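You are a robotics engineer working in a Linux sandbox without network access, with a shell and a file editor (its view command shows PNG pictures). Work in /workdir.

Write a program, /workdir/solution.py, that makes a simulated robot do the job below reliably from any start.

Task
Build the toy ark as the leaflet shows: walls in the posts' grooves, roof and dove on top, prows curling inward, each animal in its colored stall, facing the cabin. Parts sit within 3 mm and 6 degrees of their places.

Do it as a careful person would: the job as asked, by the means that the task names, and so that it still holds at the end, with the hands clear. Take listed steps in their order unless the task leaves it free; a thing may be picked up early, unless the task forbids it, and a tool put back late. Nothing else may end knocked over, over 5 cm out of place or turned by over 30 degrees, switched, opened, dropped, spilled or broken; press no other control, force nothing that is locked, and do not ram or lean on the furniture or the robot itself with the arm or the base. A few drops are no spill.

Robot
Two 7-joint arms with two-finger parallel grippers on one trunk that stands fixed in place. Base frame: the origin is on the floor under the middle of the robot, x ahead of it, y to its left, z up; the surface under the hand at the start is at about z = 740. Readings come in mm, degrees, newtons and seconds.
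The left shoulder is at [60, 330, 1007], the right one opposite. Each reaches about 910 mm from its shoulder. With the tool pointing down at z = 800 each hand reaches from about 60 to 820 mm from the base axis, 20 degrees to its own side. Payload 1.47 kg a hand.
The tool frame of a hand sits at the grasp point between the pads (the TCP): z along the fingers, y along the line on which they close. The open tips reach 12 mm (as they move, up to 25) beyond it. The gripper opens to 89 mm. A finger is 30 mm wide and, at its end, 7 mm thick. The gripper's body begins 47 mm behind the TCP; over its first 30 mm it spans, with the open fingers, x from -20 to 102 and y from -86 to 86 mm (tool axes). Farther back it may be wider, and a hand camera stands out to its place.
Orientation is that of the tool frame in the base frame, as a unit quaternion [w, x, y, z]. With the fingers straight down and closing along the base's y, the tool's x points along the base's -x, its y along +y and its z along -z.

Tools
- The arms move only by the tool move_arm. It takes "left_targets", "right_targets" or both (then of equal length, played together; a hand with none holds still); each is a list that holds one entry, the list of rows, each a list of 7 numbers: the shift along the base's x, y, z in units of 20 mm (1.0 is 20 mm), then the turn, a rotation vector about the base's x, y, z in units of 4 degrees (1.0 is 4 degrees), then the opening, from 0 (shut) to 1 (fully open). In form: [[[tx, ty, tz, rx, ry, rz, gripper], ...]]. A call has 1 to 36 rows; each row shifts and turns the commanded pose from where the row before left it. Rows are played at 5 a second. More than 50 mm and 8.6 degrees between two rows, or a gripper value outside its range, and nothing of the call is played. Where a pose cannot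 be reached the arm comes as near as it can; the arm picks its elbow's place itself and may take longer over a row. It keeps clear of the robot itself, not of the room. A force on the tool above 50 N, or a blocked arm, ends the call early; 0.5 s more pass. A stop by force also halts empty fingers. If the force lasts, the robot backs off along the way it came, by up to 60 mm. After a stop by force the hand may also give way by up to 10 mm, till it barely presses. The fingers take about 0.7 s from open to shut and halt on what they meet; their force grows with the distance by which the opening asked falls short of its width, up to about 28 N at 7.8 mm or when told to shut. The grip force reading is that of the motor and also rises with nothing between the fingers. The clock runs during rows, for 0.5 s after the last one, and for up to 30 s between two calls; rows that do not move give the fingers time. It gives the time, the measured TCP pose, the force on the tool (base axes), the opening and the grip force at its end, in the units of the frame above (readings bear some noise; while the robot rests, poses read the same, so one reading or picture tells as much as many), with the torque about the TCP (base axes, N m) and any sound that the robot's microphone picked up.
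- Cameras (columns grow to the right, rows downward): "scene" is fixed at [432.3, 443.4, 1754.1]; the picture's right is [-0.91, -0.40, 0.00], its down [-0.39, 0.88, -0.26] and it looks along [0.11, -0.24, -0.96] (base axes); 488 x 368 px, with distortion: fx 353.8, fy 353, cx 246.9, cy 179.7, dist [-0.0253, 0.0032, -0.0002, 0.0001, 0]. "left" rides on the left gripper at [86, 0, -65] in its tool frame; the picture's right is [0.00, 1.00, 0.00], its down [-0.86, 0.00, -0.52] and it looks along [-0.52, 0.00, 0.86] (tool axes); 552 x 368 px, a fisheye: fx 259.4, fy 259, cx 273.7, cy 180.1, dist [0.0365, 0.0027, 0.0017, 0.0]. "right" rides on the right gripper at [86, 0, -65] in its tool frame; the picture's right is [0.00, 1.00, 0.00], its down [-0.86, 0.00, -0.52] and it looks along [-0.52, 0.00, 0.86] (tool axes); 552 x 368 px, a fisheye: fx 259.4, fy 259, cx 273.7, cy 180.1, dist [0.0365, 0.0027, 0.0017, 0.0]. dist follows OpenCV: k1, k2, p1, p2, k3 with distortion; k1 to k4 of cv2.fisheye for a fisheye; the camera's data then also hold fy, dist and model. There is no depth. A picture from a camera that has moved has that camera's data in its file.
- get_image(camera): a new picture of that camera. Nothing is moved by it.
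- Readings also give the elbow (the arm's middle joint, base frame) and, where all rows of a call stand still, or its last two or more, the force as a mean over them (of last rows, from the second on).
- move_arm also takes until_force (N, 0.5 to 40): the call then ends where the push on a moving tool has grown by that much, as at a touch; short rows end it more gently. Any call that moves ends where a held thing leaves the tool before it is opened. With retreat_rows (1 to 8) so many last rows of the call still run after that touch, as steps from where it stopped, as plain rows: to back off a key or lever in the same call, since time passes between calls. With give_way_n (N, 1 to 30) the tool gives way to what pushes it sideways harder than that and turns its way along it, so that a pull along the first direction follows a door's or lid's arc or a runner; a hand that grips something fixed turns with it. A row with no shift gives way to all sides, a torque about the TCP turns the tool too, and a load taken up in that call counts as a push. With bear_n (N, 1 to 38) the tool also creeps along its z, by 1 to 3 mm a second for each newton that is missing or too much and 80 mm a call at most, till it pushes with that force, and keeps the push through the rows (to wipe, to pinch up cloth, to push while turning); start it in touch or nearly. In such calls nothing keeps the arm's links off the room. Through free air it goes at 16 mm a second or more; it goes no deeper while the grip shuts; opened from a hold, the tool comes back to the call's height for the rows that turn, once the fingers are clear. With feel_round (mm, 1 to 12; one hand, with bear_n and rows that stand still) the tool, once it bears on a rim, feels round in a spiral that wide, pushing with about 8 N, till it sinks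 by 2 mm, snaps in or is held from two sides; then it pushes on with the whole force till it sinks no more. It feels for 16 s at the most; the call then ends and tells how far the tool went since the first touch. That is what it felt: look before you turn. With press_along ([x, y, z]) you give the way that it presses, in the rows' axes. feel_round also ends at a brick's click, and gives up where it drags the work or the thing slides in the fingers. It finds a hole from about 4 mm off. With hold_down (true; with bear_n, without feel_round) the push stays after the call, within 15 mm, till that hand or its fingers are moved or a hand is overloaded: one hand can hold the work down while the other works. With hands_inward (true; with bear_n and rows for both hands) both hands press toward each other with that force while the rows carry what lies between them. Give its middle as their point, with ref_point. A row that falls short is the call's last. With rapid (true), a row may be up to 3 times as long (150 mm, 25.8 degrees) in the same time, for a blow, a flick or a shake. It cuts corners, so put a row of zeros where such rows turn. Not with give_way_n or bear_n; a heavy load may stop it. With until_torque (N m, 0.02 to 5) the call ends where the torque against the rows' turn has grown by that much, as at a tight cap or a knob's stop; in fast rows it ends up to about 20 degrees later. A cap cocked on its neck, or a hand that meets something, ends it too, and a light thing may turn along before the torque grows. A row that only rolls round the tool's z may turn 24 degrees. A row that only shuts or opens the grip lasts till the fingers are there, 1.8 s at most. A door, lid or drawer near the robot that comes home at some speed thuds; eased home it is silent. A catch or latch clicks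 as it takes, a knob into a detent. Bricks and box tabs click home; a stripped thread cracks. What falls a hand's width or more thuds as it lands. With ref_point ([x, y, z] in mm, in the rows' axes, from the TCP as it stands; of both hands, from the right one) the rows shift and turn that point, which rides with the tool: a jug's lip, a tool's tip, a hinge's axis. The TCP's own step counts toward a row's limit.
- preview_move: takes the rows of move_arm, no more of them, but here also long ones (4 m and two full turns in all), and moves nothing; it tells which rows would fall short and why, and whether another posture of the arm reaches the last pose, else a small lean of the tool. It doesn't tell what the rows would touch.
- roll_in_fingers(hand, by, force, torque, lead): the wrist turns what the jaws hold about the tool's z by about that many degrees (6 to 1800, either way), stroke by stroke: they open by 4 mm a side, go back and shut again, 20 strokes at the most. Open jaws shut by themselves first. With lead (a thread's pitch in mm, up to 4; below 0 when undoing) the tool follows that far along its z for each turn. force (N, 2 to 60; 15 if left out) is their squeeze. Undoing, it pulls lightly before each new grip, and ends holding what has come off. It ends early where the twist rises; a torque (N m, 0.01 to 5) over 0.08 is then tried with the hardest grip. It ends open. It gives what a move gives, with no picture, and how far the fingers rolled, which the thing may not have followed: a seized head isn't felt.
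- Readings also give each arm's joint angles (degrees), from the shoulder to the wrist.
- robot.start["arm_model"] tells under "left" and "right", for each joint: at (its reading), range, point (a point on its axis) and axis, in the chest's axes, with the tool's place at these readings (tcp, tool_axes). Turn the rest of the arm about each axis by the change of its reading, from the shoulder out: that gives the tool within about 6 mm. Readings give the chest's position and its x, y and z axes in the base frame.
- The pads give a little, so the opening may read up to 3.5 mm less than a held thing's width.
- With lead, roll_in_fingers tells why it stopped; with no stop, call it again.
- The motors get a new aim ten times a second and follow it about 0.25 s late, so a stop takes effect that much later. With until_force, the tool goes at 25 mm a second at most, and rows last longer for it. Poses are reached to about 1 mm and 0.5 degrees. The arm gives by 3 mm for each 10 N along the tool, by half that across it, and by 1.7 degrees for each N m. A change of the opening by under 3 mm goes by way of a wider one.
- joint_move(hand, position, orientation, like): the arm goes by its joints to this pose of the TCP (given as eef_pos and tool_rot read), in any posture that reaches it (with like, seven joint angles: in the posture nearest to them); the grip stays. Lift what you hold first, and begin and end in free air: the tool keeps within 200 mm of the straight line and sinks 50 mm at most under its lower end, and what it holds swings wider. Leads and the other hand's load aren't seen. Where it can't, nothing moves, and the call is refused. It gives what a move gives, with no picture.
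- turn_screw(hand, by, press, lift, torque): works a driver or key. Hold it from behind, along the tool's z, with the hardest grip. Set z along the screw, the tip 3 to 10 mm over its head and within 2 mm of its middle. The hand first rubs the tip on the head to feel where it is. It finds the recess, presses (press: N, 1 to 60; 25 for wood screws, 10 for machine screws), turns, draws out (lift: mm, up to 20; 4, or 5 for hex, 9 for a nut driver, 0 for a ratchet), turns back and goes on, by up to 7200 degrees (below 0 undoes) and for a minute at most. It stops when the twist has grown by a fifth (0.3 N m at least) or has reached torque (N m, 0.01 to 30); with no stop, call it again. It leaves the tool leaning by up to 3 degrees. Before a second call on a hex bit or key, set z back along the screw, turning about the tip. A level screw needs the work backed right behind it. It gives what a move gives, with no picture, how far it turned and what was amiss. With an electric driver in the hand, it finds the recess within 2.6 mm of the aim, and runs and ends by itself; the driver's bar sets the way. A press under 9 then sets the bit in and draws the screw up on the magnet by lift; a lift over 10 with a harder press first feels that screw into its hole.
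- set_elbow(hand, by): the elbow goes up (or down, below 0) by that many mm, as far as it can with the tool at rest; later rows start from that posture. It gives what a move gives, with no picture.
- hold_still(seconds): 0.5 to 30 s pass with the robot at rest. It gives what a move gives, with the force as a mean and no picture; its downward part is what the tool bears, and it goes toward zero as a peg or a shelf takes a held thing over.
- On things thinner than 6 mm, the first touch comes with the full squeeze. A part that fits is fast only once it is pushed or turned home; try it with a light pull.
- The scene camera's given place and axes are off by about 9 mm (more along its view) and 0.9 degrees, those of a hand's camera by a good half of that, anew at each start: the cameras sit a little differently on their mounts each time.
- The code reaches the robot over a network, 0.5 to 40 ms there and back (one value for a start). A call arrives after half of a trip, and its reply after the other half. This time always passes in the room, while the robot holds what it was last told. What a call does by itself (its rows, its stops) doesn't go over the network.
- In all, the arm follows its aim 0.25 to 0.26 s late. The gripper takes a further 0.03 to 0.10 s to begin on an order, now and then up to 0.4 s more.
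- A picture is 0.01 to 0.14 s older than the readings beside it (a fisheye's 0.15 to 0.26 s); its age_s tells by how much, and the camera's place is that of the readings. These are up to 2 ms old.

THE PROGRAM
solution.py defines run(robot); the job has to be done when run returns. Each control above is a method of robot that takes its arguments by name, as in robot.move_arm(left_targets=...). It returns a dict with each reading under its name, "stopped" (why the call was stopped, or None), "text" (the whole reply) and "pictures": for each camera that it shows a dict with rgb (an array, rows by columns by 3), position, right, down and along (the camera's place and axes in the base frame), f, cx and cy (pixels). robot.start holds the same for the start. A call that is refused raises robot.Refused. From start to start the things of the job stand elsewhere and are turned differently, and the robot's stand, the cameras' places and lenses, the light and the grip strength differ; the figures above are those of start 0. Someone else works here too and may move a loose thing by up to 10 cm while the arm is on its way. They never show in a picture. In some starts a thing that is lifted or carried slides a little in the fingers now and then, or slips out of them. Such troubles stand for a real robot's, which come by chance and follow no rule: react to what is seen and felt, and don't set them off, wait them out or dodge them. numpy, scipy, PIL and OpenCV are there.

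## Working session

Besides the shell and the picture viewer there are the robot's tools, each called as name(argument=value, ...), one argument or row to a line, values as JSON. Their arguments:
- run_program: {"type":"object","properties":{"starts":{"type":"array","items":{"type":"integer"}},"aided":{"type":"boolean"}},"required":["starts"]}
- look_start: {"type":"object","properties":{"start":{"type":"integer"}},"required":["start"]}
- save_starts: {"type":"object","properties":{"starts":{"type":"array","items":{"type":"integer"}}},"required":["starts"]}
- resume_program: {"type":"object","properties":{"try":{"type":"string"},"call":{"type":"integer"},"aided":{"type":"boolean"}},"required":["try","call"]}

Start 0 reads:
clock: 0.0
left_eef_pos: [385.1, 319.0, 1069.0]
left_tool_rot: [0.0, 0.0, 1.0, 0.0]
left_force: [0.4, 0.5, 0.2]
left_wrist_torque: [0.01, 0.0, 0.0]
left_gripper_width: 88.9
left_gripper_force: 0.0
left_joint angles: [77.4, -54.9, -45.6, 124.9, -36.2, 98.1, -138.9]
left_elbow: [49.2, 550.2, 1206.0]
right_eef_pos: [382.3, -84.9, 1090.5]
right_tool_rot: [0.0, 0.0, 1.0, 0.0]
right_force: [0.0, 0.1, -0.8]
right_wrist_torque: [0.01, 0.0, 0.01]
right_gripper_width: 88.8
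right_gripper_force: 0.2
right_joint angles: [46.6, -14.3, -8.0, 111.5, -2.0, 82.7, -140.9]
right_elbow: [51.2, -350.9, 1303.7]
chest position: [0.1, -0.0, 1007.1]
chest axes: [[1.0, 0.0, 0.0], [0.0, 1.0, 0.0], [0.0, 0.0, 1.0]]
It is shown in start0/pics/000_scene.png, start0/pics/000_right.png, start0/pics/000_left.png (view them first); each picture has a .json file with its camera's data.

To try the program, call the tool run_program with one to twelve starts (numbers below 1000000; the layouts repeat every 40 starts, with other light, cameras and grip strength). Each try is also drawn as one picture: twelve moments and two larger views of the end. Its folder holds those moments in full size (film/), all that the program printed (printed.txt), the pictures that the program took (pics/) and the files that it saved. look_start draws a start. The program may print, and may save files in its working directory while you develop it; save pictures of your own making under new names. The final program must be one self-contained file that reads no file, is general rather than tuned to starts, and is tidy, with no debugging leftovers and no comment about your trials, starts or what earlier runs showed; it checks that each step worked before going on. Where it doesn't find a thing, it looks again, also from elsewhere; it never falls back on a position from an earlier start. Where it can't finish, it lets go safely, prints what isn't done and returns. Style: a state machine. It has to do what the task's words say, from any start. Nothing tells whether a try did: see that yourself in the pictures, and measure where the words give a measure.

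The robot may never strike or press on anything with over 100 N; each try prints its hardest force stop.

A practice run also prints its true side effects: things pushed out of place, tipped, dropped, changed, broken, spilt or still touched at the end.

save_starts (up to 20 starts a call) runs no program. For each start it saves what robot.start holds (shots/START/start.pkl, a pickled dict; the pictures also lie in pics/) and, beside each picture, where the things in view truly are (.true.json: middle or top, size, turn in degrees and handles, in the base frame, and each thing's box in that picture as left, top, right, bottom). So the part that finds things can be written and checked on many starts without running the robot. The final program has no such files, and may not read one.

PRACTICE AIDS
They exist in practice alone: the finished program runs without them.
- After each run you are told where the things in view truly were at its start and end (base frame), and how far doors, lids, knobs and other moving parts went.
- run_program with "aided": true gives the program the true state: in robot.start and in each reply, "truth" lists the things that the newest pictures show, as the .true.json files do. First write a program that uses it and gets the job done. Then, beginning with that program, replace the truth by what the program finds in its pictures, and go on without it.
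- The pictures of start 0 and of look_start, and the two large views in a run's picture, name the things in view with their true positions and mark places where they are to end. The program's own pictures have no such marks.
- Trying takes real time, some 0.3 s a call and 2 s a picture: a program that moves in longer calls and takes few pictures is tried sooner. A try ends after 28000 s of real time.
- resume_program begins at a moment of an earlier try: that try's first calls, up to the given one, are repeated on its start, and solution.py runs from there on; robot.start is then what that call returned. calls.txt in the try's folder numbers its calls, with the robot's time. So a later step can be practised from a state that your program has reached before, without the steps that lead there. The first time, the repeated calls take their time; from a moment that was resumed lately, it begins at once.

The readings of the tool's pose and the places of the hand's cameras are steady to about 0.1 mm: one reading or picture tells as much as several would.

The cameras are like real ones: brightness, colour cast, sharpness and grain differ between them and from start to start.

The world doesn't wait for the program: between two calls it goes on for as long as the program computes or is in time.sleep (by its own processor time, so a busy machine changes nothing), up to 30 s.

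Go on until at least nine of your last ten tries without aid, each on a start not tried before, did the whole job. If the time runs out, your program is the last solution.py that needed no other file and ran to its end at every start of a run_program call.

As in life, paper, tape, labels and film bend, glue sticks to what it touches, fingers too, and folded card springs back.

```bash
cd /workdir && ls -laR . | head -50 && cat start0/pics/*.json && nproc && free -g && python3 -c "import cv2, numpy, scipy, sys; print(cv2.__version__, numpy.__version__, scipy.__version__, sys.version)"
```

```text
.:
total 16
drwxr-xr-x  4 agent agent 4096 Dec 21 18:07 .
drwxr-xr-x 22 root  root  4096 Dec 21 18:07 ..
drwxr-xr-x  2 agent agent 4096 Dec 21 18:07 pics
drwxr-xr-x  3 agent agent 4096 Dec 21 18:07 start0

./pics:
total 8
drwxr-xr-x 2 agent agent 4096 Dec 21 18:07 .
drwxr-xr-x 4 agent agent 4096 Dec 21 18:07 ..

./start0:
total 12
drwxr-xr-x 3 agent agent 4096 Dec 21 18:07 .
drwxr-xr-x 4 agent agent 4096 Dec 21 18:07 ..
drwxr-xr-x 2 agent agent 4096 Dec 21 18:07 pics

./start0/pics:
total 860
drwxr-xr-x 2 agent agent   4096 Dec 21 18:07 .
drwxr-xr-x 3 agent agent   4096 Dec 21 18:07 ..
-rw-r--r-- 1 agent agent    266 Jan  1  1970 000_left.json
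-rw-r--r-- 1 agent agent 279487 Jan  1  1970 000_left.png
-rw-r--r-- 1 agent agent    264 Jan  1  1970 000_right.json
-rw-r--r-- 1 agent agent 296658 Jan  1  1970 000_right.png
-rw-r--r-- 1 agent agent    275 Jan  1  1970 000_scene.json
-rw-r--r-- 1 agent agent 277168 Jan  1  1970 000_scene.png
{"position": [299.5, 319.7, 1134.8], "right": [0.0003, 1.0, -0.0013], "down": [0.8558, 0.0005, 0.5174], "along": [0.5174, -0.0013, -0.8558], "f": 259.4, "cx": 273.7, "cy": 180.1, "fy": 259.0, "dist": [0.0365, 0.0027, 0.0017, 0.0], "model": "fisheye", "age_s": 0.208}{"position": [296.0, -85.8, 1155.9], "right": [0.0008, 1.0, -0.0014], "down": [0.8558, -0.0, 0.5173], "along": [0.5173, -0.0016, -0.8558], "f": 259.4, "cx": 273.7, "cy": 180.1, "fy": 259.0, "dist": [0.0365, 0.0027, 0.0017, 0.0], "model": "fisheye", "age_s": 0.198}{"position": [432.3, 443.4, 1754.1], "right": [-0.9147, -0.4042, 0.0], "down": [-0.3899, 0.8823, -0.2636], "along": [0.1065, -0.2411, -0.9646], "f": 353.8, "cx": 246.9, "cy": 179.7, "fy": 353.0, "dist": [-0.0253, 0.0032, -0.0002, 0.0001, 0], "model": "radial", "age_s": 0.08}2
               total        used        free      shared  buff/cache   available
Mem:               3           0           3           0           0           3
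Swap:              0           0           0
4.12.0 2.3.5 1.16.1 3.13.15 (main, Aug  5 2026, 12:25:43) [GCC 15.3.0]
```

View /workdir/start0/pics/000_scene.png

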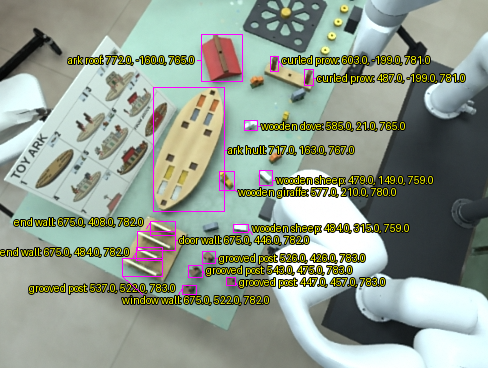

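View /workdir/start0/pics/000_right.png

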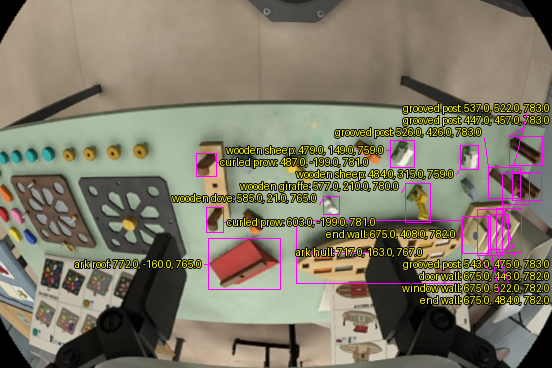

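View /workdir/start0/pics/000_left.png

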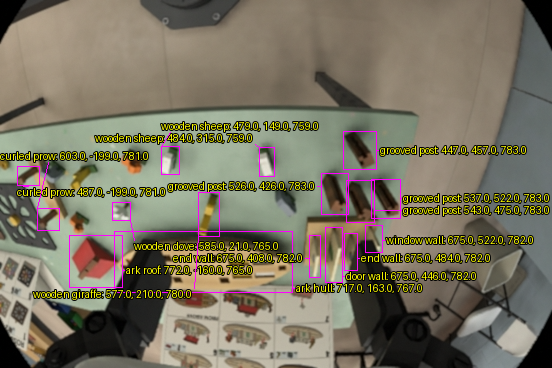

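save_starts(
  starts=[0,1,2,3,4,5,6,7,8,9,10,11,12,13,14,15,16,17,18,19],
)

```text
shots/0: start.pkl, pics/000_scene.true.json, pics/000_right.true.json, pics/000_left.true.json
shots/1: start.pkl, pics/000_scene.true.json, pics/000_right.true.json, pics/000_left.true.json
shots/2: start.pkl, pics/000_scene.true.json, pics/000_right.true.json, pics/000_left.true.json
shots/3: start.pkl, pics/000_scene.true.json, pics/000_right.true.json, pics/000_left.true.json
shots/4: start.pkl, pics/000_scene.true.json, pics/000_right.true.json, pics/000_left.true.json
shots/5: start.pkl, pics/000_scene.true.json, pics/000_right.true.json, pics/000_left.true.json
shots/6: start.pkl, pics/000_scene.true.json, pics/000_right.true.json, pics/000_left.true.json
shots/7: start.pkl, pics/000_scene.true.json, pics/000_right.true.json, pics/000_left.true.json
shots/8: start.pkl, pics/000_scene.true.json, pics/000_right.true.json, pics/000_left.true.json
shots/9: start.pkl, pics/000_scene.true.json, pics/000_right.true.json, pics/000_left.true.json
shots/10: start.pkl, pics/000_scene.true.json, pics/000_right.true.json, pics/000_left.true.json
shots/11: start.pkl, pics/000_scene.true.json, pics/000_right.true.json, pics/000_left.true.json
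shots/12: start.pkl, pics/000_scene.true.json, pics/000_right.true.json, pics/000_left.true.json
shots/13: start.pkl, pics/000_scene.true.json, pics/000_right.true.json, pics/000_left.true.json
shots/14: start.pkl, pics/000_scene.true.json, pics/000_right.true.json, pics/000_left.true.json
shots/15: start.pkl, pics/000_scene.true.json, pics/000_right.true.json, pics/000_left.true.json
shots/16: start.pkl, pics/000_scene.true.json, pics/000_right.true.json, pics/000_left.true.json
shots/17: start.pkl, pics/000_scene.true.json, pics/000_right.true.json, pics/000_left.true.json
shots/18: start.pkl, pics/000_scene.true.json, pics/000_right.true.json, pics/000_left.true.json
shots/19: start.pkl, pics/000_scene.true.json, pics/000_right.true.json, pics/000_left.true.json
```

look_start(
  start=1,
)

```text
clock: 0.0
left_eef_pos: [401.0, 230.8, 1075.7]
left_tool_rot: [0.0, 0.0, 1.0, 0.0]
left_force: [0.3, 0.1, -0.6]
left_wrist_torque: [0.01, 0.04, 0.0]
left_gripper_width: 89.1
left_gripper_force: 0.0
left_joint angles: [36.2, -25.1, -15.7, 122.3, -6.6, 82.0, -157.2]
left_elbow: [7.2, 385.8, 1294.3]
right_eef_pos: [427.9, -176.8, 1052.7]
right_tool_rot: [0.001, 0.0, 1.0, 0.0]
right_force: [0.6, -0.1, 0.5]
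right_wrist_torque: [-0.03, 0.02, -0.02]
right_gripper_width: 88.7
right_gripper_force: 0.1
right_joint angles: [83.7, -26.9, -49.4, 118.3, -20.4, 80.5, -138.9]
right_elbow: [88.3, -439.1, 1282.7]
chest position: [0.1, 0.1, 1007.0]
chest axes: [[1.0, 0.0, 0.0], [0.0, 1.0, 0.0], [0.0, 0.0, 1.0]]
pictures: runs/002_start1/pics/000_scene.png, runs/002_start1/pics/000_right.png, runs/002_start1/pics/000_left.png
```

```bash
cd /workdir && ls -R shots/0 runs && for c in scene right left; do cat shots/0/pics/000_$c.true.json; echo; echo; done; python3 -c "
import pickle
d=pickle.load(open('shots/0/start.pkl','rb'))
for k,v in d.items():
    if k=='pictures':
        for c,p in v.items(): print(c,{kk:(vv if kk!='rgb' else vv.shape) for kk,vv in p.items()})
    else: print(k,repr(v))
"
```

```text
runs:
002_start1

runs/002_start1:
pics

runs/002_start1/pics:
000_left.json
000_left.png
000_right.json
000_right.png
000_scene.json
000_scene.png

shots/0:
pics
start.pkl

shots/0/pics:
000_left.json
000_left.png
000_left.true.json
000_right.json
000_right.png
000_right.true.json
000_scene.json
000_scene.png
000_scene.true.json
{"time_s": 0.0, "things": [{"name": "ark hull", "centre": [717.0, 163.0, 767.0], "size": [400.0, 144.0, 54.0], "yaw": -86.0, "tilt": 0, "foot_top_z": [740.0, 794.0], "box": [153, 87, 224, 211]}, {"name": "grooved post", "centre": [526.0, 426.0, 783.0], "size": [20.0, 20.0, 86.0], "yaw": -112.0, "tilt": 0, "foot_top_z": [740.0, 826.0], "box": [202, 251, 215, 263]}, {"name": "grooved post", "centre": [447.0, 457.0, 783.0], "size": [20.0, 20.0, 86.0], "yaw": 28.0, "tilt": 0, "foot_top_z": [740.0, 826.0], "box": [226, 277, 235, 285]}, {"name": "grooved post", "centre": [537.0, 522.0, 783.0], "size": [20.0, 20.0, 86.0], "yaw": 14.0, "tilt": 0, "foot_top_z": [740.0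, 826.0], "box": [182, 285, 196, 294]}, {"name": "grooved post", "centre": [543.0, 475.0, 783.0], "size": [20.0, 20.0, 86.0], "yaw": 65.0, "tilt": 0, "foot_top_z": [740.0, 826.0], "box": [188, 265, 202, 277]}, {"name": "door wall", "centre": [675.0, 446.0, 782.0], "size": [98.0, 6.0, 71.0], "yaw": 0.0, "tilt": 0, "foot_top_z": [746.0, 817.0], "box": [137, 231, 175, 250]}, {"name": "window wall", "centre": [675.0, 522.0, 782.0], "size": [98.0, 6.0, 71.0], "yaw": 0.0, "tilt": 0, "foot_top_z": [746.0, 817.0], "box": [122, 258, 162, 276]}, {"name": "end wall", "centre": [675.0, 484.0, 782.0], "size": [60.0, 6.0, 71.0], "yaw": 0.0, "tilt": 0, "foot_top_z": [746.0, 817.0], "box": [136, 247, 162, 260]}, {"name": "end wall", "centre": [675.0, 408.0, 782.0], "size": [60.0, 6.0, 71.0], "yaw": 0.0, "tilt": 0, "foot_top_z": [746.0, 817.0], "box": [150, 221, 175, 235]}, {"name": "ark roof", "centre": [772.0, -160.0, 765.0], "size": [138.0, 104.0, 50.0], "yaw": 130.0, "tilt": 0, "foot_top_z": [740.0, 790.0], "box": [201, 34, 242, 81]}, {"name": "curled prow", "centre": [487.0, -199.0, 781.0], "size": [22.0, 14.0, 69.0], "yaw": -90.0, "tilt": 0, "foot_top_z": [746.0, 815.0], "box": [304, 69, 313, 85]}, {"name": "curled prow", "centre": [603.0, -199.0, 781.0], "size": [22.0, 14.0, 69.0], "yaw": -90.0, "tilt": 0, "foot_top_z": [746.0, 815.0], "box": [270, 56, 278, 71]}, {"name": "wooden dove", "centre": [585.0, 21.0, 765.0], "size": [39.0, 12.0, 50.0], "yaw": 42.0, "tilt": 0, "foot_top_z": [740.0, 790.0], "box": [244, 120, 257, 130]}, {"name": "wooden sheep", "centre": [484.0, 315.0, 759.0], "size": [42.0, 16.0, 38.0], "yaw": -165.0, "tilt": 0, "foot_top_z": [740.0, 778.0], "box": [233, 224, 248, 232]}, {"name": "wooden sheep", "centre": [479.0, 149.0, 759.0], "size": [42.0, 16.0, 38.0],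 "yaw": 159.0, "tilt": 0, "foot_top_z": [740.0, 778.0], "box": [259, 170, 272, 185]}, {"name": "wooden giraffe", "centre": [577.0, 210.0, 780.0], "size": [42.0, 16.0, 80.0], "yaw": -21.0, "tilt": 0, "foot_top_z": [740.0, 820.0], "box": [219, 171, 234, 190]}]}

{"time_s": 0.0, "things": [{"name": "ark hull", "centre": [717.0, 163.0, 767.0], "size": [400.0, 144.0, 54.0], "yaw": -86.0, "tilt": 0, "foot_top_z": [740.0, 794.0], "box": [296, 220, 461, 283]}, {"name": "grooved post", "centre": [526.0, 426.0, 783.0], "size": [20.0, 20.0, 86.0], "yaw": -112.0, "tilt": 0, "foot_top_z": [740.0, 826.0], "box": [488, 167, 520, 198]}, {"name": "grooved post", "centre": [447.0, 457.0, 783.0], "size": [20.0, 20.0, 86.0], "yaw": 28.0, "tilt": 0, "foot_top_z": [740.0, 826.0], "box": [509, 136, 542, 165]}, {"name": "grooved post", "centre": [537.0, 522.0, 783.0], "size": [20.0, 20.0, 86.0], "yaw": 14.0, "tilt": 0, "foot_top_z": [740.0, 826.0], "box": [512, 172, 541, 200]}, {"name": "grooved post", "centre": [543.0, 475.0, 783.0], "size": [20.0, 20.0, 86.0], "yaw": 65.0, "tilt": 0, "foot_top_z": [740.0, 826.0], "box": [502, 173, 529, 204]}, {"name": "door wall", "centre": [675.0, 446.0, 782.0], "size": [98.0, 6.0, 71.0], "yaw": 0.0, "tilt": 0, "foot_top_z": [746.0, 817.0], "box": [477, 209, 502, 255]}, {"name": "window wall", "centre": [675.0, 522.0, 782.0], "size": [98.0, 6.0, 71.0], "yaw": 0.0, "tilt": 0, "foot_top_z": [746.0, 817.0], "box": [496, 208, 521, 252]}, {"name": "end wall", "centre": [675.0, 484.0, 782.0], "size": [60.0, 6.0, 71.0], "yaw": 0.0, "tilt": 0, "foot_top_z": [746.0, 817.0], "box": [490, 214, 508, 249]}, {"name": "end wall", "centre": [675.0, 408.0, 782.0], "size": [60.0, 6.0, 71.0], "yaw": 0.0, "tilt": 0, "foot_top_z": [746.0, 817.0], "box": [462, 216, 488, 253]}, {"name":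 "ark roof", "centre": [772.0, -160.0, 765.0], "size": [138.0, 104.0, 50.0], "yaw": 130.0, "tilt": 0, "foot_top_z": [740.0, 790.0], "box": [208, 238, 280, 289]}, {"name": "curled prow", "centre": [487.0, -199.0, 781.0], "size": [22.0, 14.0, 69.0], "yaw": -90.0, "tilt": 0, "foot_top_z": [746.0, 815.0], "box": [196, 153, 216, 176]}, {"name": "curled prow", "centre": [603.0, -199.0, 781.0], "size": [22.0, 14.0, 69.0], "yaw": -90.0, "tilt": 0, "foot_top_z": [746.0, 815.0], "box": [206, 207, 223, 232]}, {"name": "wooden dove", "centre": [585.0, 21.0, 765.0], "size": [39.0, 12.0, 50.0], "yaw": 42.0, "tilt": 0, "foot_top_z": [740.0, 790.0], "box": [323, 196, 339, 214]}, {"name": "wooden sheep", "centre": [484.0, 315.0, 759.0], "size": [42.0, 16.0, 38.0], "yaw": -165.0, "tilt": 0, "foot_top_z": [740.0, 778.0], "box": [460, 145, 478, 169]}, {"name": "wooden sheep", "centre": [479.0, 149.0, 759.0], "size": [42.0, 16.0, 38.0], "yaw": 159.0, "tilt": 0, "foot_top_z": [740.0, 778.0], "box": [390, 140, 414, 167]}, {"name": "wooden giraffe", "centre": [577.0, 210.0, 780.0], "size": [42.0, 16.0, 80.0], "yaw": -21.0, "tilt": 0, "foot_top_z": [740.0, 820.0], "box": [405, 183, 430, 222]}]}

{"time_s": 0.0, "things": [{"name": "ark hull", "centre": [717.0, 163.0, 767.0], "size": [400.0, 144.0, 54.0], "yaw": -86.0, "tilt": 0, "foot_top_z": [740.0, 794.0], "box": [114, 231, 292, 292]}, {"name": "grooved post", "centre": [526.0, 426.0, 783.0], "size": [20.0, 20.0, 86.0], "yaw": -112.0, "tilt": 0, "foot_top_z": [740.0, 826.0], "box": [321, 173, 348, 214]}, {"name": "grooved post", "centre": [447.0, 457.0, 783.0], "size": [20.0, 20.0, 86.0], "yaw": 28.0, "tilt": 0, "foot_top_z": [740.0, 826.0], "box": [343, 131, 376, 169]}, {"name": "grooved post", "centre": [537.0, 522.0, 783.0], "size": [20.0,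 20.0, 86.0], "yaw": 14.0, "tilt": 0, "foot_top_z": [740.0, 826.0], "box": [371, 179, 400, 218]}, {"name": "grooved post", "centre": [543.0, 475.0, 783.0], "size": [20.0, 20.0, 86.0], "yaw": 65.0, "tilt": 0, "foot_top_z": [740.0, 826.0], "box": [346, 180, 374, 222]}, {"name": "door wall", "centre": [675.0, 446.0, 782.0], "size": [98.0, 6.0, 71.0], "yaw": 0.0, "tilt": 0, "foot_top_z": [746.0, 817.0], "box": [325, 227, 342, 282]}, {"name": "window wall", "centre": [675.0, 522.0, 782.0], "size": [98.0, 6.0, 71.0], "yaw": 0.0, "tilt": 0, "foot_top_z": [746.0, 817.0], "box": [365, 225, 382, 252]}, {"name": "end wall", "centre": [675.0, 484.0, 782.0], "size": [60.0, 6.0, 71.0], "yaw": 0.0, "tilt": 0, "foot_top_z": [746.0, 817.0], "box": [344, 233, 357, 270]}, {"name": "end wall", "centre": [675.0, 408.0, 782.0], "size": [60.0, 6.0, 71.0], "yaw": 0.0, "tilt": 0, "foot_top_z": [746.0, 817.0], "box": [309, 235, 320, 277]}, {"name": "ark roof", "centre": [772.0, -160.0, 765.0], "size": [138.0, 104.0, 50.0], "yaw": 130.0, "tilt": 0, "foot_top_z": [740.0, 790.0], "box": [69, 235, 122, 287]}, {"name": "curled prow", "centre": [487.0, -199.0, 781.0], "size": [22.0, 14.0, 69.0], "yaw": -90.0, "tilt": 0, "foot_top_z": [746.0, 815.0], "box": [17, 166, 39, 185]}, {"name": "curled prow", "centre": [603.0, -199.0, 781.0], "size": [22.0, 14.0, 69.0], "yaw": -90.0, "tilt": 0, "foot_top_z": [746.0, 815.0], "box": [37, 208, 59, 230]}, {"name": "wooden dove", "centre": [585.0, 21.0, 765.0], "size": [39.0, 12.0, 50.0], "yaw": 42.0, "tilt": 0, "foot_top_z": [740.0, 790.0], "box": [112, 202, 130, 220]}, {"name": "wooden sheep", "centre": [484.0, 315.0, 759.0], "size": [42.0, 16.0, 38.0], "yaw": -165.0, "tilt": 0, "foot_top_z": [740.0, 778.0], "box": [259, 147, 274, 176]}, {"name": "wooden sheep", "centre":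 [479.0, 149.0, 759.0], "size": [42.0, 16.0, 38.0], "yaw": 159.0, "tilt": 0, "foot_top_z": [740.0, 778.0], "box": [161, 146, 179, 174]}, {"name": "wooden giraffe", "centre": [577.0, 210.0, 780.0], "size": [42.0, 16.0, 80.0], "yaw": -21.0, "tilt": 0, "foot_top_z": [740.0, 820.0], "box": [198, 192, 219, 236]}]}

stopped None
text 'clock: 0.0\nleft_eef_pos: [385.1, 319.0, 1069.0]\nleft_tool_rot: [0.0, 0.0, 1.0, 0.0]\nleft_force: [0.4, 0.5, 0.2]\nleft_wrist_torque: [0.01, 0.0, 0.0]\nleft_gripper_width: 88.9\nleft_gripper_force: 0.0\nleft_joint angles: [77.4, -54.9, -45.6, 124.9, -36.2, 98.1, -138.9]\nleft_elbow: [49.2, 550.2, 1206.0]\nright_eef_pos: [382.3, -84.9, 1090.5]\nright_tool_rot: [0.0, 0.0, 1.0, 0.0]\nright_force: [0.0, 0.1, -0.8]\nright_wrist_torque: [0.01, 0.0, 0.01]\nright_gripper_width: 88.8\nright_gripper_force: 0.2\nright_joint angles: [46.6, -14.3, -8.0, 111.5, -2.0, 82.7, -140.9]\nright_elbow: [51.2, -350.9, 1303.7]\nchest position: [0.1, -0.0, 1007.1]\nchest axes: [[1.0, 0.0, 0.0], [0.0, 1.0, 0.0], [0.0, 0.0, 1.0]]'
clock 0.0
left_eef_pos [385.1, 319.0, 1069.0]
left_tool_rot [0.0, 0.0, 1.0, 0.0]
left_force [0.4, 0.5, 0.2]
left_wrist_torque [0.01, 0.0, 0.0]
left_gripper_width 88.9
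left_gripper_force 0.0
left_joint angles [77.4, -54.9, -45.6, 124.9, -36.2, 98.1, -138.9]
left_elbow [49.2, 550.2, 1206.0]
right_eef_pos [382.3, -84.9, 1090.5]
right_tool_rot [0.0, 0.0, 1.0, 0.0]
right_force [0.0, 0.1, -0.8]
right_wrist_torque [0.01, 0.0, 0.01]
right_gripper_width 88.8
right_gripper_force 0.2
right_joint angles [46.6, -14.3, -8.0, 111.5, -2.0, 82.7, -140.9]
right_elbow [51.2, -350.9, 1303.7]
chest position [0.1, -0.0, 1007.1]
chest axes [[1.0, 0.0, 0.0], [0.0, 1.0, 0.0], [0.0, 0.0, 1.0]]
scene {'position': array([ 432.3,  443.4, 1754.1]), 'right': array([-0.9147, -0.4042,  0.    ]), 'down': array([-0.3899,  0.8823, -0.2636]), 'along': array([ 0.1065, -0.2411, -0.9646]), 'f': 353.8, 'cx': 246.9, 'cy': 179.7, 'fy': 353.0, 'dist': array([-0.0253,  0.0032, -0.0002,  0.0001,  0.    ]), 'model': 'radial', 'age_s': 0.08, 'rgb': (368, 488, 3)}
right {'position': array([ 296. ,  -85.8, 1155.9]), 'right': array([ 8.0e-04,  1.0e+00, -1.4e-03]), 'down': array([ 0.8558, -0.    ,  0.5173]), 'along': array([ 0.5173, -0.0016, -0.8558]), 'f': 259.4, 'cx': 273.7, 'cy': 180.1, 'fy': 259.0, 'dist': array([0.0365, 0.0027, 0.0017, 0.    ]), 'model': 'fisheye', 'age_s': 0.198, 'rgb': (368, 552, 3)}
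left {'position': array([ 299.5,  319.7, 1134.8]), 'right': array([ 3.0e-04,  1.0e+00, -1.3e-03]), 'down': array([8.558e-01, 5.000e-04, 5.174e-01]), 'along': array([ 0.5174, -0.0013, -0.8558]), 'f': 259.4, 'cx': 273.7, 'cy': 180.1, 'fy': 259.0, 'dist': array([0.0365, 0.0027, 0.0017, 0.    ]), 'model': 'fisheye', 'age_s': 0.208, 'rgb': (368, 552, 3)}
arm_model {'left': {'at': [77.35, -54.89, -45.57, 124.89, -36.16, 98.09, -138.91], 'range': [[-175.0, 175.0], [-116.0, 118.0], [-175.0, 175.0], [-3.0, 181.0], [-175.0, 175.0], [-95.0, 178.0], [-175.0, 175.0]], 'point': [[60.0, 330.0, 0.0], [60.0, 330.0, 0.0], [7.5, 563.9, 168.5], [48.7, 551.4, 198.6], [327.7, 368.9, 308.8], [327.7, 368.9, 308.8], [385.0, 318.9, 211.8]], 'axis': [[0.0, 0.0, -1.0], [0.9757, 0.219, 0.0], [0.1791, -0.7982, -0.5752], [0.5932, 0.554, -0.5841], [-0.7463, 0.6506, -0.1408], [0.6571, 0.7538, 0.0001], [-0.0001, -0.0001, 1.0]], 'slides': [False, False, False, False, False, False, False], 'tcp': [385.0, 318.9, 62.0], 'tool_axes': [[-1.0, -0.0001, -0.0001], [-0.0001, 1.0, 0.0001], [0.0001, 0.0001, -1.0]]}, 'right': {'at': [46.56, -14.33, -7.99, 111.46, -2.0, 82.72, -140.92], 'range': [[-175.0, 175.0], [-116.0, 118.0], [-175.0, 175.0], [-3.0, 181.0], [-175.0, 175.0], [-95.0, 178.0], [-175.0, 175.0]], 'point': [[60.0, -330.0, 0.0], [60.0, -330.0, 0.0], [10.1, -382.6, 283.9], [50.1, -351.1, 296.8], [323.2, -132.9, 330.3], [323.2, -132.9, 330.3], [382.2, -85.0, 233.3]], 'axis': [[0.0, 0.0, 1.0], [-0.726, 0.6876, 0.0], [-0.1702, -0.1797, 0.9689], [-0.6264, 0.7788, 0.0344], [0.7702, 0.6251, -0.1265], [-0.6302, 0.7765, -0.0002], [0.0003, 0.0, -1.0]], 'slides': [False, False, False, False, False, False, False], 'tcp': [382.3, -85.0, 83.5], 'tool_axes': [[-1.0, 0.0003, -0.0003], [0.0003, 1.0, 0.0], [0.0003, 0.0, -1.0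]]}}
```

View /workdir/runs/002_start1/pics/000_scene.png

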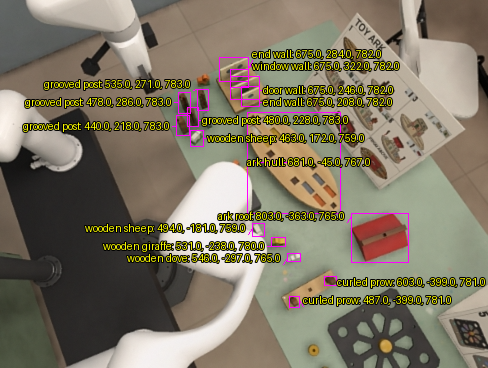

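save_starts(
  starts=[20,21,22,23,24,25,26,27,28,29,30,31,32,33,34,35,36,37,38,39],
)

```text
shots/20: start.pkl, pics/000_scene.true.json, pics/000_right.true.json, pics/000_left.true.json
shots/21: start.pkl, pics/000_scene.true.json, pics/000_right.true.json, pics/000_left.true.json
shots/22: start.pkl, pics/000_scene.true.json, pics/000_right.true.json, pics/000_left.true.json
shots/23: start.pkl, pics/000_scene.true.json, pics/000_right.true.json, pics/000_left.true.json
shots/24: start.pkl, pics/000_scene.true.json, pics/000_right.true.json, pics/000_left.true.json
shots/25: start.pkl, pics/000_scene.true.json, pics/000_right.true.json, pics/000_left.true.json
shots/26: start.pkl, pics/000_scene.true.json, pics/000_right.true.json, pics/000_left.true.json
shots/27: start.pkl, pics/000_scene.true.json, pics/000_right.true.json, pics/000_left.true.json
shots/28: start.pkl, pics/000_scene.true.json, pics/000_right.true.json, pics/000_left.true.json
shots/29: start.pkl, pics/000_scene.true.json, pics/000_right.true.json, pics/000_left.true.json
shots/30: start.pkl, pics/000_scene.true.json, pics/000_right.true.json, pics/000_left.true.json
shots/31: start.pkl, pics/000_scene.true.json, pics/000_right.true.json, pics/000_left.true.json
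shots/32: start.pkl, pics/000_scene.true.json, pics/000_right.true.json, pics/000_left.true.json
shots/33: start.pkl, pics/000_scene.true.json, pics/000_right.true.json, pics/000_left.true.json
shots/34: start.pkl, pics/000_scene.true.json, pics/000_right.true.json, pics/000_left.true.json
shots/35: start.pkl, pics/000_scene.true.json, pics/000_right.true.json, pics/000_left.true.json
shots/36: start.pkl, pics/000_scene.true.json, pics/000_right.true.json, pics/000_left.true.json
shots/37: start.pkl, pics/000_scene.true.json, pics/000_right.true.json, pics/000_left.true.json
shots/38: start.pkl, pics/000_scene.true.json, pics/000_right.true.json, pics/000_left.true.json
shots/39: start.pkl, pics/000_scene.true.json, pics/000_right.true.json, pics/000_left.true.json
```

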